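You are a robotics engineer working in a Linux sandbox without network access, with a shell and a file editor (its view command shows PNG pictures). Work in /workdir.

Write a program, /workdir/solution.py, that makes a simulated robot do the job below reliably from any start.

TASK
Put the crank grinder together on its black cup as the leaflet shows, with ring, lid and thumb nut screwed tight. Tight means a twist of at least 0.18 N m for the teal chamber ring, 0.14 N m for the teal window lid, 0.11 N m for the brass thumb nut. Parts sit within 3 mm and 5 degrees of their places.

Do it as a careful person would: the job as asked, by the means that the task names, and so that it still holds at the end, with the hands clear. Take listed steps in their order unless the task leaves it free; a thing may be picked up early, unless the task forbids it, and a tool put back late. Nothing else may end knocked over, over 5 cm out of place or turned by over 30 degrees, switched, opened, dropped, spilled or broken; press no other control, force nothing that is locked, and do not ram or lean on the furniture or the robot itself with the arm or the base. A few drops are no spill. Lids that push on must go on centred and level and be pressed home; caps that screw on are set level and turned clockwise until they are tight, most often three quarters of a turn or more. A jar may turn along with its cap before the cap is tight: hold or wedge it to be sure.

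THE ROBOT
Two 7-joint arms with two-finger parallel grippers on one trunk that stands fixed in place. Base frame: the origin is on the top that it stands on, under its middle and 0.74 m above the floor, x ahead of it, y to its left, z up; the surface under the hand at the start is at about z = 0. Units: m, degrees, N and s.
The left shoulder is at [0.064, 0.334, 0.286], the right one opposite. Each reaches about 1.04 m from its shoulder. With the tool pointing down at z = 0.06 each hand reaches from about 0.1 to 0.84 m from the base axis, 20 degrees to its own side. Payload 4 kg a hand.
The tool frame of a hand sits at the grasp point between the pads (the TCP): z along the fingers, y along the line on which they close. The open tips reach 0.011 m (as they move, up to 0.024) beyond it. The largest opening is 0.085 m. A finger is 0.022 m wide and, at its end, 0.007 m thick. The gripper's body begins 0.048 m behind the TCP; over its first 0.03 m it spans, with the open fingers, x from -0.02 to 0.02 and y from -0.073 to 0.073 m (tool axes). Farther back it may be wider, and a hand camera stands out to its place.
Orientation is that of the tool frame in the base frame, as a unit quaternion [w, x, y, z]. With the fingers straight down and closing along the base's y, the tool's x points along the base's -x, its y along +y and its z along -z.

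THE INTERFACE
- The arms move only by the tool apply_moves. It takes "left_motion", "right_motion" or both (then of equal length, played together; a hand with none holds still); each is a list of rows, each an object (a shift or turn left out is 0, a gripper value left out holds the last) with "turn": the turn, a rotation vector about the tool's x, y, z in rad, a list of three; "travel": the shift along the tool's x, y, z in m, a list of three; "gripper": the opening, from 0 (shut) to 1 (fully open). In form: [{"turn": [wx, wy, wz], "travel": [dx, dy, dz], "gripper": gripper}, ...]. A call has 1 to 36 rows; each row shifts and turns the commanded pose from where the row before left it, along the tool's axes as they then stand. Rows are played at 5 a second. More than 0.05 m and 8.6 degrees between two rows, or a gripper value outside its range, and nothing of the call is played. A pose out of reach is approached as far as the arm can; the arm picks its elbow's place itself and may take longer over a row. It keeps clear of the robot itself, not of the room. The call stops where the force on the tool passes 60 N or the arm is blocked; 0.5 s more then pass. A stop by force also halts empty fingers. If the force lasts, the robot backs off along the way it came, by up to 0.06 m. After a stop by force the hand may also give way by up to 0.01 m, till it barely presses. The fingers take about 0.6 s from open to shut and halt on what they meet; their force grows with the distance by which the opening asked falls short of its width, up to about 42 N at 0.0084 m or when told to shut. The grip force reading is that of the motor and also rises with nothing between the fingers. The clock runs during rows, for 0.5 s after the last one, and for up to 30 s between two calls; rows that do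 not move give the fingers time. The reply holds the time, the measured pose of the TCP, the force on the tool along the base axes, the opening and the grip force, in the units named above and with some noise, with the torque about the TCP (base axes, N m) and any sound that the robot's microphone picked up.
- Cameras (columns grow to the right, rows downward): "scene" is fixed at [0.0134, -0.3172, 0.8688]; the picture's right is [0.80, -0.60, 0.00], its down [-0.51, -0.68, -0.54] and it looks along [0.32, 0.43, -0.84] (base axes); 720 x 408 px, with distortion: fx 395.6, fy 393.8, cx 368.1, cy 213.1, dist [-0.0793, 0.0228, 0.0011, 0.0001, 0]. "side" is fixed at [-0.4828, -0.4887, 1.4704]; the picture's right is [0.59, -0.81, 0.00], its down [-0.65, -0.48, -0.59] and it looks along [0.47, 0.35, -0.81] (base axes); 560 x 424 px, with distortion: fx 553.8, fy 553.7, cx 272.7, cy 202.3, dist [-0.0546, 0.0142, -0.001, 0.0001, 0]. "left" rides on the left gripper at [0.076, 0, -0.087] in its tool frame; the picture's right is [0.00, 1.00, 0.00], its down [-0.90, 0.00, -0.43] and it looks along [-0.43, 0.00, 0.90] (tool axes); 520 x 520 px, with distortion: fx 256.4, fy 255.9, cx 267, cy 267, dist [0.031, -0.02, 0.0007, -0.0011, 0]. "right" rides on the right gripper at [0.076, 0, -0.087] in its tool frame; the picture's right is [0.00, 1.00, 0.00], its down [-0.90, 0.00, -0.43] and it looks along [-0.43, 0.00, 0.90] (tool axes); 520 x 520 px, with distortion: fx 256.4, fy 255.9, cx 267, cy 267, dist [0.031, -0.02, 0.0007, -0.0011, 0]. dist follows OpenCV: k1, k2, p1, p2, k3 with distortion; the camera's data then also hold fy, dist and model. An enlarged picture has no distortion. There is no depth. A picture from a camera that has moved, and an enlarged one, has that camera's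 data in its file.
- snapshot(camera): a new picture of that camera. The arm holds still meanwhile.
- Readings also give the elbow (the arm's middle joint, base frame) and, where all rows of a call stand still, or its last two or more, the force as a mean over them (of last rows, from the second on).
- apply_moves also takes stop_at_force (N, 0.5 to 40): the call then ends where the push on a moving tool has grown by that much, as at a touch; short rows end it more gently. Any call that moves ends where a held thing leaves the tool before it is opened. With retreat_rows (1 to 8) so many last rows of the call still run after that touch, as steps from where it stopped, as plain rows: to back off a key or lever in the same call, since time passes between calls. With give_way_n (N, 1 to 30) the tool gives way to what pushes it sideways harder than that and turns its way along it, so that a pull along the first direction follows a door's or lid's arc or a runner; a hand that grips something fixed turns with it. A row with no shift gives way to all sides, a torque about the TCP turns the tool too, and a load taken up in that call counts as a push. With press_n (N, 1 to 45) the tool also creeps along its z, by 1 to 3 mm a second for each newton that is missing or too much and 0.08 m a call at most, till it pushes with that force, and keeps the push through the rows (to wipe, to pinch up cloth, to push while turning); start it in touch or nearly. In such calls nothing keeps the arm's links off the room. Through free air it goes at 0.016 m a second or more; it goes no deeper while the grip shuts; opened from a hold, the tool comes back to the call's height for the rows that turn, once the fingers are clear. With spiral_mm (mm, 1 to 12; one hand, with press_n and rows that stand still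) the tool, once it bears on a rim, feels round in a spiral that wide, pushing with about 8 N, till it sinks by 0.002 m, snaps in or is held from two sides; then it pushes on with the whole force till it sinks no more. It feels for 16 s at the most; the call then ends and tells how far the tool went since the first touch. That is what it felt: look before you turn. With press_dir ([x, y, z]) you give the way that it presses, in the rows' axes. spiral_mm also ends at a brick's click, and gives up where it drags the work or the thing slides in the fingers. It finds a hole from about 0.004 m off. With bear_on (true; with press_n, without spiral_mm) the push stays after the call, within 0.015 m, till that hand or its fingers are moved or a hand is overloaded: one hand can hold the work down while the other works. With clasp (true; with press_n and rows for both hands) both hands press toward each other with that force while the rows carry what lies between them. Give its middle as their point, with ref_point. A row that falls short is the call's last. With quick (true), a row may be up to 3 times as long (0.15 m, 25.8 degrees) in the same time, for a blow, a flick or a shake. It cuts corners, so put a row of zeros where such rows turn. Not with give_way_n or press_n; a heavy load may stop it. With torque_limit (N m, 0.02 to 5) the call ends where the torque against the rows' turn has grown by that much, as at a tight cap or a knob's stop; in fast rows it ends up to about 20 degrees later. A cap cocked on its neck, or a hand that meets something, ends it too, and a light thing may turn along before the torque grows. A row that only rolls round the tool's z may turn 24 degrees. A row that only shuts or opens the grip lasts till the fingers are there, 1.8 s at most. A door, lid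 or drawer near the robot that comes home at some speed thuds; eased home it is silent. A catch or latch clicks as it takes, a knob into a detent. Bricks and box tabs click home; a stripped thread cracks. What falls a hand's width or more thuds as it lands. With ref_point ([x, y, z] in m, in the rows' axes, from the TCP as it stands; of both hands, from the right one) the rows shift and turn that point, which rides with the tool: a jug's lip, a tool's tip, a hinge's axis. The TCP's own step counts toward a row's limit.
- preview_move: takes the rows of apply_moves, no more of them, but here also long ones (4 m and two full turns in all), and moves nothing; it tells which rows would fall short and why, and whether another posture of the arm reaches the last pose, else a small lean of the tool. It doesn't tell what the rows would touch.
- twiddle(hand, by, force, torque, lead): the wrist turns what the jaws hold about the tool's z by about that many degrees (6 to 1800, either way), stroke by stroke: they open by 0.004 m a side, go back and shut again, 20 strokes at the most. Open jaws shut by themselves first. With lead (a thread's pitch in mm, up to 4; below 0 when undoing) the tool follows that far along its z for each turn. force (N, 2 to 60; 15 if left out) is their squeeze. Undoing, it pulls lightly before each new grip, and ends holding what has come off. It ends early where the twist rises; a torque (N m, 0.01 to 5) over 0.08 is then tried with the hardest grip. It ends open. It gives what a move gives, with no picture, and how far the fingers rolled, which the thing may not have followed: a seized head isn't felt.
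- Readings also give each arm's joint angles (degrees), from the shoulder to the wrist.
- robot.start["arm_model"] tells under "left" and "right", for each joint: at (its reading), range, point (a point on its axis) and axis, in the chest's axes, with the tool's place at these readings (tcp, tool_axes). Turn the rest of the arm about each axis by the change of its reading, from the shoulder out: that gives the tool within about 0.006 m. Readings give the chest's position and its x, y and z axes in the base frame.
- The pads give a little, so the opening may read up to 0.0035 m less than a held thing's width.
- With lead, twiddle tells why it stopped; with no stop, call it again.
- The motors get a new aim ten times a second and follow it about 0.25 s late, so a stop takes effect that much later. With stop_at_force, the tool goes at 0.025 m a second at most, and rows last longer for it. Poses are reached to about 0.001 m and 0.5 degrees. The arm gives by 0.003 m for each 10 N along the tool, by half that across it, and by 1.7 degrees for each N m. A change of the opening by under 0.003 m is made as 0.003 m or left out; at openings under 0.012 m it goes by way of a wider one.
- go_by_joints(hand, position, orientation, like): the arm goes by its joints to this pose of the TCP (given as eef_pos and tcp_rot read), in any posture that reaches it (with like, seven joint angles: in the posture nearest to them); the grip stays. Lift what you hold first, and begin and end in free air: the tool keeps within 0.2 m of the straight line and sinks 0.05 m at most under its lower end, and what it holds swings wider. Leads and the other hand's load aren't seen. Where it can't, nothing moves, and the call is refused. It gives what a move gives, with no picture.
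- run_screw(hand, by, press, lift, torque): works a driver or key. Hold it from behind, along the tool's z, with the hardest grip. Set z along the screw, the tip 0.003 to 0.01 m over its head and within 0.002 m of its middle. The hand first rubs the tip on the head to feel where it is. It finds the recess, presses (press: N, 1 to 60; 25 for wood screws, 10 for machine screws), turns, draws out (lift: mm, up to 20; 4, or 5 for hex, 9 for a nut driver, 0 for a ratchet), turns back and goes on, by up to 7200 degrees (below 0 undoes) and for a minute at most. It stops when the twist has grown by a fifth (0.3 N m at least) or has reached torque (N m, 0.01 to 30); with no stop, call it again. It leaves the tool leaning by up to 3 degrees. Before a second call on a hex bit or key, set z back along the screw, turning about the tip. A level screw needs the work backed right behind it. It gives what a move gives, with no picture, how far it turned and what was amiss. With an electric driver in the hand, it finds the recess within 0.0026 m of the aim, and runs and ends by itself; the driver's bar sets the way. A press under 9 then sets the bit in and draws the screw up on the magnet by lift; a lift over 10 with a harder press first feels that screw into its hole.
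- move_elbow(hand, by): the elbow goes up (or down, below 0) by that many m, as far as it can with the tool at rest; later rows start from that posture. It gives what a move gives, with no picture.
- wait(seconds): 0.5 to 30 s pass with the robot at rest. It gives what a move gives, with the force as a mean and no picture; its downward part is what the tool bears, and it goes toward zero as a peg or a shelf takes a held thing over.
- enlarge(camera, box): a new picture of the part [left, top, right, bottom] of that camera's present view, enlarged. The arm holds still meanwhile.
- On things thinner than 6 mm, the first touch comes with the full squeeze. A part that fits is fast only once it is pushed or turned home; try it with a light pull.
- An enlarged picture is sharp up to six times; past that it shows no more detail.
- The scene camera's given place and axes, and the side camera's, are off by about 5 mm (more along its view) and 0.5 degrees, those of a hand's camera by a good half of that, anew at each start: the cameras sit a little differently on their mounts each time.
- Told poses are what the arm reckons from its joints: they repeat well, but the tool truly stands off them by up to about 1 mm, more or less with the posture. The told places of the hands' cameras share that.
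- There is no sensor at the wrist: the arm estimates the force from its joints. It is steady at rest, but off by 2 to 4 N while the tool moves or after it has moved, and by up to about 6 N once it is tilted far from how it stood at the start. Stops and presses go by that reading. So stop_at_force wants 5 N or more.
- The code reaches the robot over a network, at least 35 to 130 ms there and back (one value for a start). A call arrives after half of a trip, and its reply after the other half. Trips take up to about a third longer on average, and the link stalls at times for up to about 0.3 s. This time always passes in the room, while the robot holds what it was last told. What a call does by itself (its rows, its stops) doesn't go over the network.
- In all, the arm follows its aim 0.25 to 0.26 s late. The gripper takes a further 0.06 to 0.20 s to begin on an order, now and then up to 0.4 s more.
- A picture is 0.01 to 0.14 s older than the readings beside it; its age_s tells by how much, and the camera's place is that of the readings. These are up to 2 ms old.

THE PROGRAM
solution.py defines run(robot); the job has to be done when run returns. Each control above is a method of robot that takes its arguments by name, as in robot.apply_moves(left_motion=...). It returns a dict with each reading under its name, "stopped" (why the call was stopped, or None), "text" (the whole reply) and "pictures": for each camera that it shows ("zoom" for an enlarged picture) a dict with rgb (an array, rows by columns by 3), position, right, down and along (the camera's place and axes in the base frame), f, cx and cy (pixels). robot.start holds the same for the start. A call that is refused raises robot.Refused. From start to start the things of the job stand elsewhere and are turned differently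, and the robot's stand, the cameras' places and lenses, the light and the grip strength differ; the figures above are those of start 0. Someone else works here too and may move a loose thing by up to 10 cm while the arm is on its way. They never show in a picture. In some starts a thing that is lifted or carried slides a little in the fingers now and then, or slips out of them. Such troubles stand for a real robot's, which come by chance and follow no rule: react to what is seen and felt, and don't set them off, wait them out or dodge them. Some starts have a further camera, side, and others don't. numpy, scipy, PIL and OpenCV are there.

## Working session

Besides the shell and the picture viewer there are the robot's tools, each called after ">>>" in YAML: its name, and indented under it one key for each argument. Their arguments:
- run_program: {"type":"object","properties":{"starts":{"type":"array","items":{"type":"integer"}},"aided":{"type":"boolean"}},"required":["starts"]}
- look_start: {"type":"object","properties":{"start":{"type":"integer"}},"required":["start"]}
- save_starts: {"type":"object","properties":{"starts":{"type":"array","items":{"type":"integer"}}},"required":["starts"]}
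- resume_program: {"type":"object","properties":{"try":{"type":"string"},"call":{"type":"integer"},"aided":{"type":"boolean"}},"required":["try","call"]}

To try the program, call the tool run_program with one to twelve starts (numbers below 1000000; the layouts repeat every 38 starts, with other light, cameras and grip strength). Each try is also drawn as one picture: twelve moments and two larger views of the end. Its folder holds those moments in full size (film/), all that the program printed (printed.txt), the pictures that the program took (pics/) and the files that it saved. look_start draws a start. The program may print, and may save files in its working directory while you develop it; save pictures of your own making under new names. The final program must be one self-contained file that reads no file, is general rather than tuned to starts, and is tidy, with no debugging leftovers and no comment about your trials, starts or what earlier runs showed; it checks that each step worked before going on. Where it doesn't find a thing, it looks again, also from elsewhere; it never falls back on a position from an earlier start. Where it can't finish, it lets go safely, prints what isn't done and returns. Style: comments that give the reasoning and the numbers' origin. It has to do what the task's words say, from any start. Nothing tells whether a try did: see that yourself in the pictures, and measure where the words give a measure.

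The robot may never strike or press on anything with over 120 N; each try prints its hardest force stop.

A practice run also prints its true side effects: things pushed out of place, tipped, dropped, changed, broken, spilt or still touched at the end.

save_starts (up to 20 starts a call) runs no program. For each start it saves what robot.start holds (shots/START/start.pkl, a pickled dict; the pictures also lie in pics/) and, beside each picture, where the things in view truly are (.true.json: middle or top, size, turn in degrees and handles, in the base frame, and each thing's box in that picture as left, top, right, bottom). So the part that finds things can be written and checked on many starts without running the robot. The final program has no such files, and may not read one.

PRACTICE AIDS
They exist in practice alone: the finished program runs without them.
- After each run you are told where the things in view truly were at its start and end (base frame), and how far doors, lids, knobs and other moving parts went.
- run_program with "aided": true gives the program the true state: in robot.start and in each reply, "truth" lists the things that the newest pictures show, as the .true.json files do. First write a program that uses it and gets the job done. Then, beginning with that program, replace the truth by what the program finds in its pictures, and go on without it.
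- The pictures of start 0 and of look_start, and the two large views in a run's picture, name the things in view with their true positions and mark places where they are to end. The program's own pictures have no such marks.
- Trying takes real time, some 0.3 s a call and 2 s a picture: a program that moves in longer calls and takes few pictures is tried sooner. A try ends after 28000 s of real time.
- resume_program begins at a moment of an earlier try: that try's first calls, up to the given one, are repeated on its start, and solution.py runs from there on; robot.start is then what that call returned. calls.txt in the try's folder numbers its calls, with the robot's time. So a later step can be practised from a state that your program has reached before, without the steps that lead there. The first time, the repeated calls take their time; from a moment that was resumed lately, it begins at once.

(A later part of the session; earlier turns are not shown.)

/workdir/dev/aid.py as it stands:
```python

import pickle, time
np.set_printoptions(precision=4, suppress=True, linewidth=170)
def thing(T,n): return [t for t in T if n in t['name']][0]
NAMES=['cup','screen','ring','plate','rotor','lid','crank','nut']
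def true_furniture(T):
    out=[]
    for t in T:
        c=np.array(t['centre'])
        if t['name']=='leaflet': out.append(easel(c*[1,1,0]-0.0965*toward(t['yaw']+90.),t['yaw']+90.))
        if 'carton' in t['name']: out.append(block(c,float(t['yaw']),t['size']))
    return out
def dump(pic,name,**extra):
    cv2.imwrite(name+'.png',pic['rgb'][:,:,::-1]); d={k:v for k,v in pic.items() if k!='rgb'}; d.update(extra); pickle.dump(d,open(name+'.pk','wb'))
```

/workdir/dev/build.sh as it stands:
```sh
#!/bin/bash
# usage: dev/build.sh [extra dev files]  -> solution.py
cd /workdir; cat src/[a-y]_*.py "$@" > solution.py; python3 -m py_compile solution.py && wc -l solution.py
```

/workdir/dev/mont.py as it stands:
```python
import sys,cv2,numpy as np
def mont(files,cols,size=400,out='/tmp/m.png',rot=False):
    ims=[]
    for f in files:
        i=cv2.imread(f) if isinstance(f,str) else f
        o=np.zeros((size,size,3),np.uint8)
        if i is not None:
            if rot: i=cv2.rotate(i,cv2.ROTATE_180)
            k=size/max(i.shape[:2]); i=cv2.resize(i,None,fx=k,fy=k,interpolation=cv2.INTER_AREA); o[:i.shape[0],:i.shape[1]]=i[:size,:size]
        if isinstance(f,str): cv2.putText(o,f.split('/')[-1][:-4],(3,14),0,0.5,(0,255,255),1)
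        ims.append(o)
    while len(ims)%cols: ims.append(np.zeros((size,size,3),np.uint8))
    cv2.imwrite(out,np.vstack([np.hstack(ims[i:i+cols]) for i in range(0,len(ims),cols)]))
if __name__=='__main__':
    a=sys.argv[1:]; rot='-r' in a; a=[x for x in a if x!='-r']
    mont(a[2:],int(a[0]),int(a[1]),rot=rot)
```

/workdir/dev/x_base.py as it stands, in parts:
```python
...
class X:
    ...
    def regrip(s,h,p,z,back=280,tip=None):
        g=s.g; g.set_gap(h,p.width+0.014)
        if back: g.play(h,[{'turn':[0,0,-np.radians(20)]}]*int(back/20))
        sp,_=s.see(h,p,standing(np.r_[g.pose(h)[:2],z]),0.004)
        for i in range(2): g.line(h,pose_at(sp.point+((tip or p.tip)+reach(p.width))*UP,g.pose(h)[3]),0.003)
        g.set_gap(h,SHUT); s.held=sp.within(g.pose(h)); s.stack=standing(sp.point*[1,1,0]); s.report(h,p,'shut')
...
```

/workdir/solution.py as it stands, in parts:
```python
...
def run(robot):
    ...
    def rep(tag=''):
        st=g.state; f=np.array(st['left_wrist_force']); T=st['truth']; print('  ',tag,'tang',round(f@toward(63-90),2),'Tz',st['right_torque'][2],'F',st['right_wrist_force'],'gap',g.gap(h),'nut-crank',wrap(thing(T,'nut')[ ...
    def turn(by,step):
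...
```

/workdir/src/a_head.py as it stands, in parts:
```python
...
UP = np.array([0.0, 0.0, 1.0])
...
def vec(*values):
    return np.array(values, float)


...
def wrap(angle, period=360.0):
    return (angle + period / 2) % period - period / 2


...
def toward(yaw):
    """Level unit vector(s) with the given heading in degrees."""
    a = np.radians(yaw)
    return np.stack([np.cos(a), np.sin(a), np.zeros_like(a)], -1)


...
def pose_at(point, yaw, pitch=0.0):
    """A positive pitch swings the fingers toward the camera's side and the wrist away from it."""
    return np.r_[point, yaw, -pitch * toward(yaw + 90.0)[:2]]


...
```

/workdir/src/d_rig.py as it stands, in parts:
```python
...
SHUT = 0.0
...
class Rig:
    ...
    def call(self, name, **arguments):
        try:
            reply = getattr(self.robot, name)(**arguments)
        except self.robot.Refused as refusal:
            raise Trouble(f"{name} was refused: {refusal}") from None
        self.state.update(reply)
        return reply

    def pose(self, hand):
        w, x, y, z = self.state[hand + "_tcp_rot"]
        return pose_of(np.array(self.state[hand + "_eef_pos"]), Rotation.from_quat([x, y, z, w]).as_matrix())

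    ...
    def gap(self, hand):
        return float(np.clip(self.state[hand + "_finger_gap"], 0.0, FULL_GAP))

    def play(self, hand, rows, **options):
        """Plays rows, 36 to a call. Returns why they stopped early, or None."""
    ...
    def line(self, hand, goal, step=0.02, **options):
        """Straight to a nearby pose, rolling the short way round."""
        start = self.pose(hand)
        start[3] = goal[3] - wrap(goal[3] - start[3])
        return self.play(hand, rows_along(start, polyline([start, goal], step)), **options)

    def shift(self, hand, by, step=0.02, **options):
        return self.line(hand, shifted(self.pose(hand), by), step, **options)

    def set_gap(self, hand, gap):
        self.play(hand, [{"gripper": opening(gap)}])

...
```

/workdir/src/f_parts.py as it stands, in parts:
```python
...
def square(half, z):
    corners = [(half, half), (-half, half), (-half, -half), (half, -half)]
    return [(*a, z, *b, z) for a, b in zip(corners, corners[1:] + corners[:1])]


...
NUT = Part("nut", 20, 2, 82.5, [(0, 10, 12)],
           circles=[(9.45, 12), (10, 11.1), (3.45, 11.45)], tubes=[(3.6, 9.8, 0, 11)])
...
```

>>> resume_program:
  try: "020_start4"
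  call: 440
  aided: true

```text
start 4: the program ran to its end; ended at 788 s after 55 calls; force stops 0; side effects: none; picture: runs/022_start4/film.png
truly, at the start (base frame, m): black catch cup middle [0.415, -0.105, 0.011], turned -65.0 degrees; gold sifting screen middle [0.531, 0.26, 0.006], turned -34.0 degrees; red toothed plate middle [0.439, -0.29, 0.008], turned -92.0 degrees; purple rotor middle [0.214, 0.134, 0.021], turned 147.0 degrees; grinder crank middle [0.42, 0.067, 0.015], turned 21.0 degrees; teal chamber ring middle [0.42, -0.008, 0.017], turned -93.0 degrees; teal window lid middle [0.436, 0.239, 0.011], turned -13.0 degrees; brass thumb nut middle [0.376, 0.167, 0.006], turned -44.0 degrees; stock carton middle [0.4, -0.47, 0.045], turned -87.0 degrees; leaflet middle [0.699, 0.03, 0.133], turned -90.0 degrees
truly, at the end (base frame, m): black catch cup middle [0.402, -0.063, 0.011], turned -14.0 degrees; red toothed plate middle [0.402, -0.063, 0.053], turned 106.0 degrees; purple rotor middle [0.402, -0.063, 0.073], turned -92.0 degrees; grinder crank middle [0.422, -0.061, 0.089], turned 4.0 degrees; teal chamber ring middle [0.402, -0.063, 0.033], turned 84.0 degrees; teal window lid middle [0.402, -0.063, 0.056], turned -93.0 degrees; brass thumb nut middle [0.402, -0.063, 0.088], turned -42.0 degrees; leaflet middle [0.699, 0.03, 0.133], turned -90.0 degrees; stock carton middle [0.4, -0.47, 0.045], turned -87.0 degrees
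6, 0.04] gap 0.0 20.9 shut [('cup', -14.0, 0.011), ('crank', 4.0, 0.089), ('nut', -42.0, 0.088)]
    tang 2.37 Tz 0.04 F [-0.3, -0.6, -0.6] gap 0.0 nut-crank -46.0 crank 4.0 None
   5 tang 2.41 Tz -0.02 F [0.6, -1.1, -0.8] gap 0.0 nut-crank -46.0 crank 4.0 None
   5 tang 2.32 Tz 0.0 F [0.3, 0.0, -0.7] gap 0.0 nut-crank -46.0 crank 4.0 None
   5 tang 2.41 Tz -0.13 F [-0.1, -0.8, -0.8] gap 0.0 nut-crank -46.0 crank 4.0 None
   5 tang 2.32 Tz -0.14 F [-0.1, -0.4, -0.7] gap 0.0 nut-crank -46.0 crank 4.0 None
   5 tang 2.32 Tz -0.05 F [-0.6, -0.3, -0.6] gap 0.0 nut-crank -46.0 crank 4.0 None
   5 tang 2.37 Tz -0.02 F [-0.3, -0.1, 0.0] gap 0.0 nut-crank -46.0 crank 4.0 None
   5 tang 2.41 Tz -0.05 F [-0.4, -0.9, -1.8] gap 0.0 nut-crank -46.0 crank 4.0 None
   5 tang 2.41 Tz 0.03 F [0.0, -1.5, -1.9] gap 0.0 nut-crank -46.0 crank 4.0 None
   5 tang 2.32 Tz -0.05 F [0.8, -1.4, -1.7] gap 0.0 nut-crank -46.0 crank 4.0 None
   5 tang 2.32 Tz -0.16 F [0.4, -0.7, -0.9] gap 0.0 nut-crank -46.0 crank 4.0 None
   5 tang 2.32 Tz -0.09 F [0.3, -1.1, -1.2] gap 0.0 nut-crank -46.0 crank 4.0 None
   5 tang 2.32 Tz -0.06 F [0.5, -0.8, -2.0] gap 0.0 nut-crank -46.0 crank 4.0 None
   5 tang 2.32 Tz -0.14 F [0.4, -1.5, -1.1] gap 0.0 nut-crank -46.0 crank 4.0 None
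   5 tang 2.41 Tz 0.04 F [0.1, -2.9, -1.2] gap 0.0 nut-crank -46.0 crank 4.0 None
   5 tang 2.32 Tz -0.05 F [-0.4, -2.2, -1.0] gap 0.0 nut-crank -46.0 crank 4.0 None
   5 tang 2.32 Tz -0.03 F [-0.4, -2.0, -1.7] gap 0.0 nut-crank -46.0 crank 4.0 None
   5 tang 2.32 Tz -0.1 F [-0.2, -2.1, -1.8] gap 0.0 nut-crank -46.0 crank 4.0 None
   5 tang 2.32 Tz -0.09 F [0.7, -2.6, -2.1] gap 0.0 nut-crank -46.0 crank 4.0 None
   5 tang 2.32 Tz -0.14 F [0.7, -2.9, -1.7] gap 0.0 nut-crank -46.0 crank 4.0 None
   5 tang 2.32 Tz 0.03 F [1.2, -2.2, -1.7] gap 0.0 nut-crank -46.0 crank 4.0 None
   5 tang 2.37 Tz 0.01 F [1.8, -2.9, -1.6] gap 0.0 nut-crank -46.0 crank 4.0 None
   5 tang 2.37 Tz -0.07 F [1.5, -2.3, -1.7] gap 0.0 nut-crank -46.0 crank 4.0 None
   5 tang 2.32 Tz -0.15 F [1.7, -1.6, -0.8] gap 0.0 nut-crank -46.0 crank 4.0 None
   5 tang 2.28 Tz -0.01 F [0.6, -2.2, -0.6] gap 0.0 nut-crank -46.0 crank 4.0 None
   5 tang 2.37 Tz -0.04 F [1.7, -1.9, -1.0] gap 0.0 nut-crank -46.0 crank 4.0 None
   5 tang 2.37 Tz -0.04 F [1.8, -2.6, -0.4] gap 0.0 nut-crank -46.0 crank 4.0 None
   5 tang 2.37 Tz -0.07 F [1.2, -2.2, 0.0] gap 0.0 nut-crank -46.0 crank 4.0 None
   5 tang 2.37 Tz -0.1 F [1.4, -1.1, -0.5] gap 0.0 nut-crank -46.0 crank 4.0 None
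```

```bash
cd /workdir; head -24 runs/022_start4/printed.txt | cut -c1-220; python3 dev/mont.py 3 400 runs/022_start4/v0*_o.png
```

```text
   start tang 3.32 Tz -0.12 F [0.7, -1.1, -0.1] gap 0.0192 nut-crank -31.0 crank 66.0 None
   slow tang 5.05 Tz -0.01 F [-3.5, -1.1, -2.0] gap 0.0192 nut-crank -38.0 crank 54.0 None
   8 tang 1.66 Tz -0.06 F [0.1, -1.6, -0.3] gap 0.0 nut-crank -45.0 crank 69.0 None
   8 tang 4.51 Tz -0.01 F [-4.1, -1.9, 0.0] gap 0.0 nut-crank -44.0 crank 74.0 None
[722.8] see v01_nut d [-1.4851  4.27    0.0685] z 82.57 tilt 0.0 su 0.05
[726.1]   rel [ 0.      0.     82.5685] seat 82.5 yaw -132.2 F [1.7, -1.1, -1.5] T [0.16, 0.17, -0.01] gap 0.0 21.1 shut [('cup', -8.0, 0.011), ('crank', 5.0, 0.089), ('nut', -40.0, 0.088)]
    tang 1.78 Tz -0.01 F [1.7, -1.1, -1.5] gap 0.0 nut-crank -45.0 crank 5.0 None
   23 tang 1.69 Tz -0.17 F [1.2, -0.7, -0.2] gap 0.0 nut-crank -45.0 crank 5.0 None
   23 tang 1.78 Tz -0.15 F [0.6, -0.5, -1.7] gap 0.0 nut-crank -45.0 crank 5.0 None
[736.1] see v02_nut d [-3.153   1.8579  0.2309] z 82.73 tilt 0.0 su 0.12
[739.3]   rel [ 0.      0.     82.7309] seat 82.5 yaw -128.4 F [1.1, -0.8, -2.0] T [0.16, 0.18, -0.06] gap 0.0 21.4 shut [('cup', -11.0, 0.011), ('crank', -7.0, 0.089), ('nut', -52.0, 0.088)]
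    tang 1.92 Tz -0.06 F [1.1, -0.8, -2.0] gap 0.0 nut-crank -45.0 crank -7.0 None
   press tang 1.79 Tz 0.01 F [0.5, -1.6, -2.0] gap 0.0 nut-crank -45.0 crank -7.0 None
   7p tang 1.79 Tz -0.04 F [0.6, 0.0, -1.2] gap 0.0 nut-crank -45.0 crank -7.0 None
   7p tang 1.79 Tz -0.09 F [0.1, -0.9, -0.2] gap 0.0 nut-crank -45.0 crank -7.0 None
[756.9] see v03_nut d [2.0056 0.0819 0.1856] z 82.69 tilt 0.0 su 0.02
[759.9]   rel [ 0.      0.     82.6856] seat 82.5 yaw -128.3 F [-0.3, -0.6, -0.6] T [0.1, -0.06, 0.04] gap 0.0 20.9 shut [('cup', -14.0, 0.011), ('crank', 4.0, 0.089), ('nut', -42.0, 0.088)]
    tang 2.37 Tz 0.04 F [-0.3, -0.6, -0.6] gap 0.0 nut-crank -46.0 crank 4.0 None
   5 tang 2.41 Tz -0.02 F [0.6, -1.1, -0.8] gap 0.0 nut-crank -46.0 crank 4.0 None
   5 tang 2.32 Tz 0.0 F [0.3, 0.0, -0.7] gap 0.0 nut-crank -46.0 crank 4.0 None
   5 tang 2.41 Tz -0.13 F [-0.1, -0.8, -0.8] gap 0.0 nut-crank -46.0 crank 4.0 None
   5 tang 2.32 Tz -0.14 F [-0.1, -0.4, -0.7] gap 0.0 nut-crank -46.0 crank 4.0 None
   5 tang 2.32 Tz -0.05 F [-0.6, -0.3, -0.6] gap 0.0 nut-crank -46.0 crank 4.0 None
   5 tang 2.37 Tz -0.02 F [-0.3, -0.1, 0.0] gap 0.0 nut-crank -46.0 crank 4.0 None
```

View /tmp/m.png

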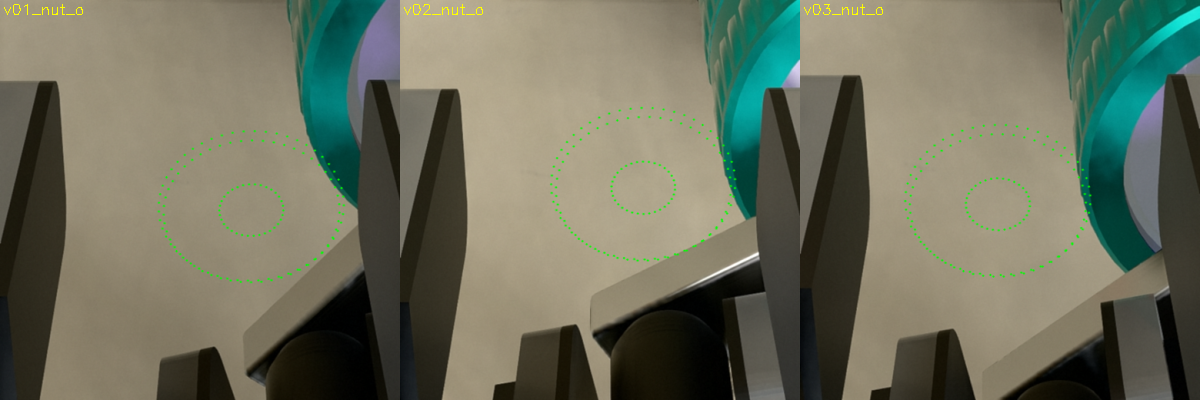

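```bash
cd /workdir
cat > dev/e9.py <<'E'
def run(robot):
    s=X(robot,'/workdir/runs/020_start4/st.pk'); g=s.g; h='right'; B='left'; s.cyaw=64.
    def M():
        st=g.state; return st['left_torque'][2]+np.cross(g.pose(B)[:3]-s.stack.point,st['left_wrist_force'])[2]
    def rep(tag=''):
        st=g.state; T=st['truth']; n=thing(T,'nut'); print('  ',tag,'M',round(M0-M(),3),'Tz',st['right_torque'][2],'gap',g.gap(h),'n-c',wrap(n['yaw']-thing(T,'crank')['yaw']),'c',thing(T,'crank')['yaw'],(np.array(n['centre'])-g.pose(h)[:3])[:2]*1000,round(g.pose(h)[3]))
    g.set_gap(h,0.032); M0=M(); g.set_gap(B,SHUT); rep('knob gripped'); print(g.gap(B)); g.call('wait',seconds=0.5); M0=M()
    g.line(h,pose_at(g.pose(h)[:3],64+22))
    for k in range(3):
        s.regrip(h,NUT,0.0825,back=0 if k==0 else 40); rep('shut')
        for j in range(8):
            g.play(h,[{'turn':[0,0,np.radians(5)]}]); rep('5')
    for k in range(2):
        s.regrip(h,NUT,0.0825,back=40); g.play(h,[{'turn':[0,0,np.radians(20)]}]*2); rep('fast')
    g.set_gap(h,0.032); rep('open'); g.set_gap(B,0.03); rep('free')
E
dev/build.sh dev/aid.py dev/x_base.py dev/e9.py
```

```text
844 solution.py
```

>>> resume_program:
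  try: "020_start4"
  call: 440
  aided: true

```text
start 4: the program ran to its end; ended at 761 s after 61 calls; force stops 0; side effects: none; picture: runs/023_start4/film.png
truly, at the start (base frame, m): black catch cup middle [0.415, -0.105, 0.011], turned -65.0 degrees; gold sifting screen middle [0.531, 0.26, 0.006], turned -34.0 degrees; red toothed plate middle [0.439, -0.29, 0.008], turned -92.0 degrees; purple rotor middle [0.214, 0.134, 0.021], turned 147.0 degrees; grinder crank middle [0.42, 0.067, 0.015], turned 21.0 degrees; teal chamber ring middle [0.42, -0.008, 0.017], turned -93.0 degrees; teal window lid middle [0.436, 0.239, 0.011], turned -13.0 degrees; brass thumb nut middle [0.376, 0.167, 0.006], turned -44.0 degrees; stock carton middle [0.4, -0.47, 0.045], turned -87.0 degrees; leaflet middle [0.699, 0.03, 0.133], turned -90.0 degrees
truly, at the end (base frame, m): black catch cup middle [0.417, -0.1, 0.011], turned 17.0 degrees; red toothed plate middle [0.417, -0.099, 0.053], turned 138.0 degrees; purple rotor middle [0.417, -0.099, 0.073], turned -41.0 degrees; grinder crank middle [0.429, -0.083, 0.089], turned 54.0 degrees; teal chamber ring middle [0.417, -0.1, 0.033], turned 115.0 degrees; teal window lid middle [0.417, -0.1, 0.056], turned -62.0 degrees; brass thumb nut middle [0.417, -0.099, 0.088], turned 17.0 degrees; leaflet middle [0.699, 0.03, 0.133], turned -90.0 degrees; stock carton middle [0.4, -0.47, 0.045], turned -87.0 degrees
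2 n-c -36.0 c 66.0 [0.8 0.7] 46
[724.0] see v02_nut d [-0.0601  1.0855 -0.0803] z 82.42 tilt 0.0 su 0.88
[726.8]   rel [ 0.      0.     82.4197] seat 82.5 yaw 85.8 F [2.4, -1.4, -0.7] T [0.32, 0.29, -0.03] gap 0.0198 25.8 shut [('cup', 18.0, 0.011), ('crank', 66.0, 0.089), ('nut', 30.0, 0.088)]
   shut M -0.39 Tz -0.03 gap 0.0198 n-c -36.0 c 66.0 [ 0.  -0.2] 86
   5 M -0.357 Tz -0.05 gap 0.0195 n-c -36.0 c 66.0 [ 0.  -0.1] 81
   5 M -0.307 Tz 0.04 gap 0.0192 n-c -36.0 c 66.0 [ 0.  -0.1] 76
   5 M -0.331 Tz 0.12 gap 0.0195 n-c -36.0 c 65.0 [0.3 0.5] 71
   5 M -0.326 Tz 0.07 gap 0.0195 n-c -37.0 c 65.0 [0.5 1. ] 66
   5 M -0.378 Tz -0.07 gap 0.0198 n-c -37.0 c 65.0 [0.9 1. ] 61
   5 M -0.387 Tz 0.12 gap 0.0198 n-c -37.0 c 65.0 [0.9 1.3] 56
   5 M -0.442 Tz -0.01 gap 0.0195 n-c -37.0 c 65.0 [0.6 0.9] 51
   5 M -0.547 Tz -0.03 gap 0.0195 n-c -37.0 c 65.0 [0.5 0.7] 46
[735.7] see v03_nut d [0.0689 0.4602 0.0657] z 82.57 tilt 0.0 su 0.85
[738.7]   rel [ 0.      0.     82.5657] seat 82.5 yaw 85.8 F [1.2, -0.4, -0.1] T [0.03, 0.07, -0.19] gap 0.0198 25.6 shut [('cup', 18.0, 0.011), ('crank', 65.0, 0.089), ('nut', 29.0, 0.088)]
   shut M -0.28 Tz -0.19 gap 0.0198 n-c -36.0 c 65.0 [ 0.1 -0.2] 86
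   5 M -0.272 Tz -0.07 gap 0.0195 n-c -37.0 c 65.0 [-0.4 -0.9] 81
   5 M -0.248 Tz -0.02 gap 0.0195 n-c -37.0 c 65.0 [-0.6 -1.2] 76
   5 M -0.193 Tz 0.08 gap 0.0192 n-c -37.0 c 64.0 [-0.5 -0.2] 71
   5 M -0.157 Tz 0.17 gap 0.0195 n-c -37.0 c 63.0 [0.  0.2] 66
   5 M -0.202 Tz 0.05 gap 0.0198 n-c -37.0 c 63.0 [0.1 0.6] 61
   5 M -0.243 Tz 0.0 gap 0.0198 n-c -37.0 c 63.0 [0.  0.1] 56
   5 M -0.269 Tz 0.02 gap 0.0198 n-c -37.0 c 63.0 [0.2 0.6] 51
   5 M -0.328 Tz 0.0 gap 0.0195 n-c -37.0 c 63.0 [-0.3  0.1] 46
[747.6] see v04_nut d [-1.2327  0.5011 -0.1226] z 82.38 tilt 0.0 su 0.86
[750.6]   rel [ 0.      0.     82.3774] seat 82.5 yaw 85.9 F [0.1, 0.3, -0.4] T [0.11, -0.02, -0.1] gap 0.0198 26.0 shut [('cup', 18.0, 0.011), ('crank', 62.0, 0.089), ('nut', 26.0, 0.088)]
   fast M -0.441 Tz 0.03 gap 0.0198 n-c -37.0 c 57.0 [0.5 1.5] 46
[754.0] see v05_nut d [-3.9153  0.407  -1.8312] z 80.67 tilt 0.0 su 0.33
[757.3]   rel [ 0.      0.     80.6688] seat 82.5 yaw 85.9 F [2.0, -1.2, -1.8] T [0.3, 0.3, 0.01] gap 0.0198 25.6 shut [('cup', 17.0, 0.011), ('crank', 57.0, 0.089), ('nut', 20.0, 0.088)]
   fast M -0.15 Tz 0.08 gap 0.0198 n-c -37.0 c 54.0 [1.6 2.5] 46
   open M -0.2 Tz 0.07 gap 0.032 n-c -37.0 c 54.0 [1.3 2.2] 46
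   free M -0.187 Tz 0.06 gap 0.032 n-c -37.0 c 54.0 [1.4 3.2] 46
```

```bash
cd /workdir
cat > dev/e9.py <<'E'
def run(robot):
    s=X(robot,'/workdir/runs/020_start4/st.pk'); g=s.g; h='right'; B='left'; s.cyaw=54.
    def rep(tag=''):
        st=g.state; T=st['truth']; y={t['name'].split()[-1]:t['yaw'] for t in T}; n,c,r=y.get('nut'),y.get('crank'),y.get('rotor',np.nan)
        print('  ',tag,'Tz',st['right_torque'][2],'LF',st['left_wrist_force'],'gap',g.gap(h),'n',n,'c',c,'r',r,'n-r',wrap(n-r),'c-r',wrap(c-r),round(g.pose(h)[3],1))
    print(thing(g.state['truth'],'crank'))
    g.set_gap(B,0.019); rep('caged')
    g.shift(h,vec(0.0014,0.0032,0.0018)); s.regrip(h,NUT,0.0825,back=0); rep('shut')
    for j in range(14):
        g.play(h,[{'turn':[0,0,-np.radians(2)]}]); rep('-2')
    g.set_gap(h,0.032); rep('open'); g.set_gap(B,0.03); rep('free')
E
dev/build.sh dev/aid.py dev/x_base.py dev/e9.py; tail -1 runs/023_start4/calls.txt
```

```text
840 solution.py
501 761.3 s apply_moves
```

>>> resume_program:
  try: "023_start4"
  call: 501
  aided: true

```text
start 4: the program ran to its end; ended at 781 s after 23 calls; force stops 0; side effects: none; picture: runs/024_start4/film.png
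truly, at the start (base frame, m): black catch cup middle [0.415, -0.105, 0.011], turned -65.0 degrees; gold sifting screen middle [0.531, 0.26, 0.006], turned -34.0 degrees; red toothed plate middle [0.439, -0.29, 0.008], turned -92.0 degrees; purple rotor middle [0.214, 0.134, 0.021], turned 147.0 degrees; grinder crank middle [0.42, 0.067, 0.015], turned 21.0 degrees; teal chamber ring middle [0.42, -0.008, 0.017], turned -93.0 degrees; teal window lid middle [0.436, 0.239, 0.011], turned -13.0 degrees; brass thumb nut middle [0.376, 0.167, 0.006], turned -44.0 degrees; stock carton middle [0.4, -0.47, 0.045], turned -87.0 degrees; leaflet middle [0.699, 0.03, 0.133], turned -90.0 degrees
truly, at the end (base frame, m): black catch cup middle [0.418, -0.1, 0.011], turned 17.0 degrees; red toothed plate middle [0.418, -0.1, 0.053], turned 139.0 degrees; purple rotor middle [0.418, -0.099, 0.073], turned -36.0 degrees; grinder crank middle [0.429, -0.082, 0.089], turned 59.0 degrees; teal chamber ring middle [0.418, -0.1, 0.033], turned 115.0 degrees; teal window lid middle [0.418, -0.1, 0.056], turned -62.0 degrees; brass thumb nut middle [0.418, -0.099, 0.088], turned 25.0 degrees; leaflet middle [0.699, 0.03, 0.133], turned -90.0 degrees; stock carton middle [0.4, -0.47, 0.045], turned -87.0 degrees
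{'name': 'grinder crank', 'centre': [0.429, -0.083, 0.089], 'size': [0.059, 0.018, 0.03], 'yaw': 54.0, 'tilt': 0, 'foot_top_z': [0.074, 0.104]}
   caged Tz 0.06 LF [4.8, 3.6, -0.7] gap 0.032 n 17.0 c 54.0 r -41.0 n-r 58.0 c-r 95.0 45.8
[764.4] see v01_nut d [-2.8111  1.1114 -0.213 ] z 82.29 tilt 0.0 su 0.87
[767.9]   rel [ 0.     0.    82.287] seat 82.5 yaw 45.8 F [2.1, -1.8, -1.8] T [0.27, 0.36, -0.02] gap 0.0198 25.9 shut [('cup', 17.0, 0.011), ('crank', 54.0, 0.089), ('nut', 17.0, 0.088)]
   shut Tz -0.02 LF [4.8, 3.5, -0.8] gap 0.0198 n 17.0 c 54.0 r -41.0 n-r 58.0 c-r 95.0 45.8
   -2 Tz 0.05 LF [4.8, 3.5, -0.8] gap 0.0198 n 19.0 c 56.0 r -39.0 n-r 58.0 c-r 95.0 47.6
   -2 Tz 0.01 LF [4.8, 3.6, -0.7] gap 0.0198 n 21.0 c 58.0 r -37.0 n-r 58.0 c-r 95.0 49.6
   -2 Tz -0.12 LF [3.6, 4.0, -0.5] gap 0.0198 n 23.0 c 60.0 r -35.0 n-r 58.0 c-r 95.0 51.8
   -2 Tz -0.11 LF [4.0, 4.2, -0.6] gap 0.0198 n 25.0 c 58.0 r -37.0 n-r 62.0 c-r 95.0 53.5
   -2 Tz -0.18 LF [2.9, 4.9, -0.7] gap 0.0198 n 27.0 c 60.0 r -35.0 n-r 62.0 c-r 95.0 55.5
   -2 Tz -0.23 LF [2.6, 5.3, -0.6] gap 0.0198 n 27.0 c 61.0 r -34.0 n-r 61.0 c-r 95.0 57.4
   -2 Tz -0.24 LF [3.1, 5.5, -0.6] gap 0.0198 n 27.0 c 60.0 r -35.0 n-r 62.0 c-r 95.0 59.5
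   -2 Tz -0.09 LF [3.9, 5.0, -0.8] gap 0.0198 n 26.0 c 60.0 r -36.0 n-r 62.0 c-r 96.0 61.6
   -2 Tz -0.06 LF [4.5, 4.2, -0.5] gap 0.0195 n 25.0 c 58.0 r -37.0 n-r 62.0 c-r 95.0 63.5
   -2 Tz -0.14 LF [4.1, 4.1, -0.4] gap 0.0195 n 26.0 c 60.0 r -36.0 n-r 62.0 c-r 96.0 65.7
   -2 Tz -0.13 LF [3.9, 4.5, -0.3] gap 0.0195 n 26.0 c 59.0 r -36.0 n-r 62.0 c-r 95.0 67.8
   -2 Tz -0.16 LF [3.5, 4.7, -0.5] gap 0.0195 n 27.0 c 60.0 r -35.0 n-r 62.0 c-r 95.0 69.6
   -2 Tz -0.17 LF [2.8, 5.2, -0.5] gap 0.0192 n 27.0 c 60.0 r -35.0 n-r 62.0 c-r 95.0 71.4
   -2 Tz -0.25 LF [2.3, 5.3, -0.5] gap 0.0192 n 28.0 c 61.0 r -34.0 n-r 62.0 c-r 95.0 73.3
   open Tz -0.15 LF [4.6, 3.2, -0.9] gap 0.0317 n 25.0 c 59.0 r -36.0 n-r 61.0 c-r 95.0 73.9
   free Tz -0.16 LF [4.6, 3.2, -0.9] gap 0.0317 n 25.0 c 59.0 r -36.0 n-r 61.0 c-r 95.0 73.7
```

```bash
cd /workdir
cat > dev/e9.py <<'E'
def run(robot):
    s=X(robot,'/workdir/runs/020_start4/st.pk'); g=s.g; h='right'; B='left'; s.cyaw=64.
    def rep(tag=''):
        st=g.state; T=st['truth']; y={t['name'].split()[-1]:t['yaw'] for t in T}; n,c,r=y.get('nut'),y.get('crank'),y.get('rotor',np.nan)
        print(tag,'Tz',st['right_torque'][2],'tang',round(np.array(st['left_wrist_force'])@toward(-26),1),'gap',g.gap(h),'c',c,'n-r',wrap(n-r),'c-r',wrap(c-r),'tilt',thing(T,'crank')['tilt'],round(g.pose(h)[3],1))
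    def t(a,n):
        for j in range(n): g.play(h,[{'turn':[0,0,np.radians(a)]}]); rep(str(a))
    rep('start'); t(-5,4); t(5,7); t(-4,4); t(4,6); t(-4,4); t(4,8)
E
dev/build.sh dev/aid.py dev/x_base.py dev/e9.py
```

```text
837 solution.py
```

>>> resume_program:
  try: "020_start4"
  call: 429
  aided: true

```text
start 4: the program ran to its end; ended at 713 s after 33 calls; force stops 0; side effects: gr crank is still touched; gr nut is still touched; picture: runs/025_start4/film.png
truly, at the start (base frame, m): black catch cup middle [0.415, -0.105, 0.011], turned -65.0 degrees; gold sifting screen middle [0.531, 0.26, 0.006], turned -34.0 degrees; red toothed plate middle [0.439, -0.29, 0.008], turned -92.0 degrees; purple rotor middle [0.214, 0.134, 0.021], turned 147.0 degrees; grinder crank middle [0.42, 0.067, 0.015], turned 21.0 degrees; teal chamber ring middle [0.42, -0.008, 0.017], turned -93.0 degrees; teal window lid middle [0.436, 0.239, 0.011], turned -13.0 degrees; brass thumb nut middle [0.376, 0.167, 0.006], turned -44.0 degrees; stock carton middle [0.4, -0.47, 0.045], turned -87.0 degrees; leaflet middle [0.699, 0.03, 0.133], turned -90.0 degrees
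truly, at the end (base frame, m): black catch cup middle [0.424, -0.107, 0.011], turned 19.0 degrees; red toothed plate middle [0.424, -0.106, 0.053], turned 141.0 degrees; purple rotor middle [0.424, -0.106, 0.073], turned -33.0 degrees; grinder crank middle [0.433, -0.088, 0.089], turned 62.0 degrees; teal chamber ring middle [0.424, -0.107, 0.033], turned 118.0 degrees; teal window lid middle [0.424, -0.107, 0.056], turned -60.0 degrees; brass thumb nut middle [0.424, -0.106, 0.088], turned 35.0 degrees; leaflet middle [0.699, 0.03, 0.133], turned -90.0 degrees; stock carton middle [0.4, -0.47, 0.045], turned -87.0 degrees
start Tz -0.02 tang 3.5 gap 0.0198 c 64.0 n-r 99.0 c-r 95.0 tilt 0 -48.6
-5 Tz -0.05 tang 3.1 gap 0.0198 c 66.0 n-r 102.0 c-r 95.0 tilt 0 -43.9
-5 Tz -0.11 tang 3.1 gap 0.0198 c 70.0 n-r 103.0 c-r 95.0 tilt 0 -38.8
-5 Tz 0.0 tang 3.0 gap 0.0198 c 72.0 n-r 103.0 c-r 92.0 tilt 0 -33.8
-5 Tz -0.02 tang 3.1 gap 0.0198 c 72.0 n-r 105.0 c-r 89.0 tilt 0 -28.6
5 Tz -0.05 tang 3.1 gap 0.0198 c 68.0 n-r 105.0 c-r 90.0 tilt 0 -33.7
5 Tz -0.13 tang 3.1 gap 0.0198 c 65.0 n-r 102.0 c-r 89.0 tilt 0 -38.5
5 Tz -0.01 tang 3.1 gap 0.0198 c 65.0 n-r 101.0 c-r 93.0 tilt 0 -43.5
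5 Tz -0.07 tang 3.2 gap 0.0198 c 65.0 n-r 98.0 c-r 95.0 tilt 0 -48.4
5 Tz -0.1 tang 3.3 gap 0.0198 c 65.0 n-r 93.0 c-r 95.0 tilt 0 -53.4
5 Tz -0.06 tang 3.3 gap 0.0198 c 65.0 n-r 89.0 c-r 96.0 tilt 0 -58.7
5 Tz -0.1 tang 3.4 gap 0.0198 c 64.0 n-r 84.0 c-r 95.0 tilt 0 -63.8
-4 Tz -0.04 tang 3.1 gap 0.0198 c 68.0 n-r 84.0 c-r 95.0 tilt 0 -59.5
-4 Tz -0.03 tang 3.1 gap 0.0198 c 71.0 n-r 84.0 c-r 94.0 tilt 0 -55.7
-4 Tz 0.01 tang 3.1 gap 0.0198 c 71.0 n-r 84.0 c-r 90.0 tilt 0 -51.7
-4 Tz -0.17 tang 3.1 gap 0.0198 c 72.0 n-r 84.0 c-r 87.0 tilt 0 -47.6
4 Tz -0.1 tang 3.1 gap 0.0198 c 68.0 n-r 84.0 c-r 87.0 tilt 0 -51.6
4 Tz 0.01 tang 3.1 gap 0.0198 c 66.0 n-r 84.0 c-r 89.0 tilt 0 -55.5
4 Tz -0.02 tang 3.1 gap 0.0198 c 66.0 n-r 83.0 c-r 92.0 tilt 0 -59.4
4 Tz -0.05 tang 3.2 gap 0.0198 c 64.0 n-r 83.0 c-r 94.0 tilt 0 -63.8
4 Tz -0.08 tang 3.1 gap 0.0198 c 64.0 n-r 80.0 c-r 95.0 tilt 0 -67.6
4 Tz 0.0 tang 3.5 gap 0.0198 c 64.0 n-r 76.0 c-r 95.0 tilt 0 -71.4
-4 Tz -0.02 tang 3.0 gap 0.0198 c 68.0 n-r 76.0 c-r 95.0 tilt 0 -67.7
-4 Tz -0.04 tang 2.8 gap 0.0198 c 72.0 n-r 76.0 c-r 95.0 tilt 0 -63.6
-4 Tz -0.12 tang 3.1 gap 0.0198 c 71.0 n-r 77.0 c-r 91.0 tilt 0 -59.7
-4 Tz -0.09 tang 2.9 gap 0.0198 c 72.0 n-r 77.0 c-r 88.0 tilt 0 -55.8
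4 Tz -0.13 tang 3.0 gap 0.0198 c 69.0 n-r 77.0 c-r 89.0 tilt 0 -59.3
4 Tz 0.05 tang 3.1 gap 0.0198 c 65.0 n-r 77.0 c-r 89.0 tilt 0 -63.5
4 Tz 0.0 tang 3.2 gap 0.0198 c 64.0 n-r 77.0 c-r 92.0 tilt 0 -67.4
4 Tz -0.04 tang 3.8 gap 0.0198 c 64.0 n-r 76.0 c-r 95.0 tilt 0 -71.6
4 Tz 0.05 tang 4.4 gap 0.0198 c 63.0 n-r 73.0 c-r 95.0 tilt 0 -75.5
4 Tz -0.04 tang 5.2 gap 0.0198 c 62.0 n-r 70.0 c-r 95.0 tilt 0 -79.6
4 Tz 0.06 tang 5.8 gap 0.0198 c 62.0 n-r 69.0 c-r 96.0 tilt 0 -83.4
4 Tz -0.04 tang 5.2 gap 0.0198 c 62.0 n-r 68.0 c-r 95.0 tilt 0 -87.2
```

```bash
cd /workdir
cat > dev/e9.py <<'E'
def run(robot):
    s=X(robot,'/workdir/runs/020_start4/st.pk'); g=s.g; h='right'; B='left'; s.cyaw=64.
    def rep(tag=''):
        st=g.state; T=st['truth']; y={t['name'].split()[-1]:t['yaw'] for t in T}; n,c,r=y.get('nut'),y.get('crank'),y.get('rotor',np.nan)
        print(tag,'M',round((np.array(st['left_wrist_force'])@toward(-26)-3.1)*.042,3),'gap',g.gap(h),'c',c,'n-r',wrap(n-r),'c-r',wrap(c-r),round(g.pose(h)[3]))
    def t(a,n):
        for j in range(n): g.play(h,[{'turn':[0,0,np.radians(a)]}]); rep(str(a))
    rep('start'); t(-8,1); t(-3,6); t(8,1); t(3,12); t(-8,1); t(-3,7)
E
dev/build.sh dev/aid.py dev/x_base.py dev/e9.py; tail -1 runs/025_start4/calls.txt
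```

```text
837 solution.py
462 713.3 s apply_moves
```

>>> resume_program:
  try: "025_start4"
  call: 462
  aided: true

```text
start 4: the program ran to its end; ended at 736 s after 28 calls; force stops 0; side effects: gr crank is still touched; gr nut is still touched; picture: runs/026_start4/film.png
truly, at the start (base frame, m): black catch cup middle [0.415, -0.105, 0.011], turned -65.0 degrees; gold sifting screen middle [0.531, 0.26, 0.006], turned -34.0 degrees; red toothed plate middle [0.439, -0.29, 0.008], turned -92.0 degrees; purple rotor middle [0.214, 0.134, 0.021], turned 147.0 degrees; grinder crank middle [0.42, 0.067, 0.015], turned 21.0 degrees; teal chamber ring middle [0.42, -0.008, 0.017], turned -93.0 degrees; teal window lid middle [0.436, 0.239, 0.011], turned -13.0 degrees; brass thumb nut middle [0.376, 0.167, 0.006], turned -44.0 degrees; stock carton middle [0.4, -0.47, 0.045], turned -87.0 degrees; leaflet middle [0.699, 0.03, 0.133], turned -90.0 degrees
truly, at the end (base frame, m): black catch cup middle [0.425, -0.105, 0.011], turned 20.0 degrees; red toothed plate middle [0.425, -0.105, 0.053], turned 141.0 degrees; purple rotor middle [0.424, -0.105, 0.073], turned -20.0 degrees; grinder crank middle [0.431, -0.086, 0.089], turned 69.0 degrees; teal chamber ring middle [0.425, -0.105, 0.033], turned 118.0 degrees; teal window lid middle [0.425, -0.105, 0.056], turned -59.0 degrees; brass thumb nut middle [0.424, -0.105, 0.088], turned 58.0 degrees; leaflet middle [0.699, 0.03, 0.133], turned -90.0 degrees; stock carton middle [0.4, -0.47, 0.045], turned -87.0 degrees
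start M 0.086 gap 0.0198 c 62.0 n-r 68.0 c-r 95.0 -87
-8 M 0.011 gap 0.0198 c 70.0 n-r 68.0 c-r 95.0 -80
-3 M -0.053 gap 0.0198 c 73.0 n-r 68.0 c-r 96.0 -77
-3 M -0.049 gap 0.0198 c 71.0 n-r 73.0 c-r 96.0 -74
-3 M -0.011 gap 0.0198 c 70.0 n-r 77.0 c-r 95.0 -71
-3 M 0.019 gap 0.0198 c 70.0 n-r 78.0 c-r 93.0 -68
-3 M 0.011 gap 0.0198 c 70.0 n-r 79.0 c-r 91.0 -65
-3 M 0.015 gap 0.0198 c 70.0 n-r 79.0 c-r 88.0 -61
8 M 0.019 gap 0.0198 c 64.0 n-r 78.0 c-r 89.0 -69
3 M 0.015 gap 0.0198 c 63.0 n-r 78.0 c-r 91.0 -73
3 M 0.015 gap 0.0198 c 63.0 n-r 78.0 c-r 94.0 -76
3 M 0.034 gap 0.0198 c 63.0 n-r 76.0 c-r 95.0 -79
3 M 0.064 gap 0.0198 c 62.0 n-r 74.0 c-r 95.0 -81
3 M 0.075 gap 0.0198 c 62.0 n-r 71.0 c-r 95.0 -84
3 M 0.077 gap 0.0198 c 62.0 n-r 71.0 c-r 95.0 -87
3 M 0.062 gap 0.0195 c 62.0 n-r 71.0 c-r 95.0 -91
3 M 0.062 gap 0.0195 c 62.0 n-r 71.0 c-r 95.0 -93
3 M 0.099 gap 0.0192 c 62.0 n-r 70.0 c-r 95.0 -96
3 M 0.118 gap 0.0192 c 61.0 n-r 70.0 c-r 95.0 -99
3 M 0.133 gap 0.0192 c 61.0 n-r 68.0 c-r 95.0 -102
3 M 0.154 gap 0.0192 c 60.0 n-r 66.0 c-r 95.0 -105
-8 M 0.022 gap 0.0192 c 68.0 n-r 67.0 c-r 96.0 -98
-3 M 0.002 gap 0.0192 c 71.0 n-r 66.0 c-r 95.0 -95
-3 M -0.074 gap 0.0192 c 73.0 n-r 67.0 c-r 96.0 -92
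-3 M -0.045 gap 0.0192 c 70.0 n-r 71.0 c-r 95.0 -89
-3 M -0.004 gap 0.0192 c 69.0 n-r 75.0 c-r 95.0 -86
-3 M 0.032 gap 0.0192 c 69.0 n-r 77.0 c-r 94.0 -83
-3 M 0.036 gap 0.0192 c 69.0 n-r 78.0 c-r 92.0 -80
-3 M 0.028 gap 0.0192 c 69.0 n-r 78.0 c-r 89.0 -77
```

```bash
cd /workdir
cat > dev/e9.py <<'E'
def run(robot):
    s=X(robot,'/workdir/runs/020_start4/st.pk'); g=s.g; h='right'; B='left'; s.cyaw=64.
    def rep(tag=''):
        st=g.state; T=st['truth']; y={t['name'].split()[-1]:t['yaw'] for t in T}; n,c,r=y.get('nut'),y.get('crank'),y.get('rotor',np.nan)
        print(tag,'M',round((np.array(st['left_wrist_force'])@toward(-26)-3.1)*.042,3),'rad',round(np.array(st['left_wrist_force'])@toward(64),1),'Fz',st['right_wrist_force'][2],'gap',g.gap(h),'c',c,'n-r',wrap(n-r),'c-r',wrap(c-r),thing(T,'cup')['tilt'],round(g.pose(h)[3]))
    def t(a,n):
        for j in range(n): g.play(h,[{'turn':[0,0,np.radians(a)]}]); rep(str(a))
    rep('start'); g.shift(h,-0.008*UP,0.002); rep('press'); t(3,8); g.shift(h,0.001*UP,0.002); t(-6,5)
    g.set_gap(h,0.032); g.line(h,pose_at(g.pose(h)[:3]+0.002*UP,-26+15)); s.regrip(h,NUT,0.0825,back=0); g.set_gap(B,SHUT); rep('gripped')
    g.shift(B,0.005*toward(s.cyaw),0.002); rep('pull'); t(3,12)
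E
dev/build.sh dev/aid.py dev/x_base.py dev/e9.py; tail -1 runs/026_start4/calls.txt
```

```text
839 solution.py
490 736.2 s apply_moves
```

>>> resume_program:
  try: "026_start4"
  call: 490
  aided: true

```text
start 4: the program ran to its end; ended at 771 s after 36 calls; force stops 0; side effects: gr crank is still touched; gr nut is still touched; picture: runs/027_start4/film.png
truly, at the start (base frame, m): black catch cup middle [0.415, -0.105, 0.011], turned -65.0 degrees; gold sifting screen middle [0.531, 0.26, 0.006], turned -34.0 degrees; red toothed plate middle [0.439, -0.29, 0.008], turned -92.0 degrees; purple rotor middle [0.214, 0.134, 0.021], turned 147.0 degrees; grinder crank middle [0.42, 0.067, 0.015], turned 21.0 degrees; teal chamber ring middle [0.42, -0.008, 0.017], turned -93.0 degrees; teal window lid middle [0.436, 0.239, 0.011], turned -13.0 degrees; brass thumb nut middle [0.376, 0.167, 0.006], turned -44.0 degrees; stock carton middle [0.4, -0.47, 0.045], turned -87.0 degrees; leaflet middle [0.699, 0.03, 0.133], turned -90.0 degrees
truly, at the end (base frame, m): black catch cup middle [0.425, -0.101, 0.011], turned 20.0 degrees; red toothed plate middle [0.424, -0.101, 0.053], turned 141.0 degrees; purple rotor middle [0.424, -0.101, 0.073], turned -26.0 degrees; grinder crank middle [0.434, -0.083, 0.09], turned 62.0 degrees; teal chamber ring middle [0.425, -0.101, 0.033], turned 119.0 degrees; teal window lid middle [0.425, -0.101, 0.056], turned -59.0 degrees; brass thumb nut middle [0.424, -0.101, 0.089], turned 35.0 degrees; leaflet middle [0.699, 0.03, 0.133], turned -90.0 degrees; stock carton middle [0.4, -0.47, 0.045], turned -87.0 degrees
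start M 0.028 rad 5.7 Fz -1.9 gap 0.0192 c 69.0 n-r 78.0 c-r 89.0 0 -77
press M 0.03 rad 5.9 Fz 14.0 gap 0.0192 c 69.0 n-r 78.0 c-r 89.0 0 -77
3 M 0.03 rad 5.9 Fz 13.7 gap 0.0192 c 69.0 n-r 76.0 c-r 89.0 0 -79
3 M 0.03 rad 5.9 Fz 13.7 gap 0.0192 c 69.0 n-r 73.0 c-r 89.0 0 -82
3 M 0.03 rad 5.9 Fz 13.1 gap 0.0192 c 67.0 n-r 72.0 c-r 89.0 0 -85
3 M 0.032 rad 5.8 Fz 13.9 gap 0.0192 c 65.0 n-r 71.0 c-r 89.0 0 -88
3 M 0.045 rad 5.8 Fz 14.4 gap 0.0192 c 63.0 n-r 69.0 c-r 88.0 0 -92
3 M 0.096 rad 5.4 Fz 13.1 gap 0.0192 c 63.0 n-r 67.0 c-r 89.0 0 -94
3 M 0.133 rad 5.4 Fz 13.7 gap 0.0192 c 62.0 n-r 64.0 c-r 88.0 0 -97
3 M 0.152 rad 4.9 Fz 14.1 gap 0.0192 c 62.0 n-r 63.0 c-r 89.0 0 -100
-6 M 0.023 rad 6.0 Fz 10.7 gap 0.0192 c 67.0 n-r 63.0 c-r 89.0 0 -95
-6 M -0.074 rad 5.2 Fz 11.4 gap 0.0192 c 73.0 n-r 63.0 c-r 89.0 0 -89
-6 M -0.113 rad 4.9 Fz 11.3 gap 0.0192 c 74.0 n-r 67.0 c-r 89.0 0 -83
-6 M -0.074 rad 5.2 Fz 11.1 gap 0.0192 c 73.0 n-r 73.0 c-r 88.0 0 -77
-6 M -0.055 rad 5.7 Fz 11.2 gap 0.0192 c 72.0 n-r 79.0 c-r 87.0 0 -71
[754.8] see v01_nut d [-1.1119  1.5702  0.2379] z 82.74 tilt 0.0 su 0.84
[758.2]   rel [ 0.      0.     82.7379] seat 82.5 yaw -10.7 F [0.4, 0.3, -2.2] T [-0.02, 0.0, -0.13] gap 0.0195 25.8 shut [('cup', 20.0, 0.011), ('crank', 69.0, 0.089), ('nut', 62.0, 0.088)]
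gripped M -0.032 rad 5.7 Fz -2.2 gap 0.0195 c 67.0 n-r 81.0 c-r 86.0 0 -11
pull M -0.033 rad 0.0 Fz -2.4 gap 0.0195 c 67.0 n-r 81.0 c-r 86.0 0 -11
3 M -0.042 rad 0.2 Fz -2.9 gap 0.0195 c 66.0 n-r 80.0 c-r 86.0 0 -13
3 M -0.016 rad 0.1 Fz -2.7 gap 0.0195 c 66.0 n-r 77.0 c-r 86.0 0 -16
3 M -0.002 rad 1.3 Fz -2.4 gap 0.0195 c 66.0 n-r 75.0 c-r 87.0 0 -19
3 M -0.008 rad 0.9 Fz -1.7 gap 0.0192 c 66.0 n-r 73.0 c-r 87.0 0 -22
3 M -0.021 rad 0.6 Fz -1.7 gap 0.0192 c 66.0 n-r 70.0 c-r 87.0 0 -25
3 M -0.021 rad 0.4 Fz -2.1 gap 0.0192 c 66.0 n-r 69.0 c-r 88.0 0 -28
3 M -0.01 rad 0.5 Fz -1.1 gap 0.0192 c 66.0 n-r 67.0 c-r 88.0 0 -31
3 M -0.021 rad 1.0 Fz -2.3 gap 0.0192 c 65.0 n-r 66.0 c-r 88.0 0 -34
3 M -0.0 rad 1.0 Fz -2.0 gap 0.0195 c 65.0 n-r 64.0 c-r 88.0 0 -37
3 M 0.032 rad 0.8 Fz -1.6 gap 0.0195 c 64.0 n-r 62.0 c-r 88.0 0 -40
3 M 0.035 rad 0.8 Fz -1.2 gap 0.0195 c 62.0 n-r 62.0 c-r 88.0 0 -43
3 M 0.079 rad 1.0 Fz -1.1 gap 0.0195 c 62.0 n-r 61.0 c-r 88.0 0 -46
```

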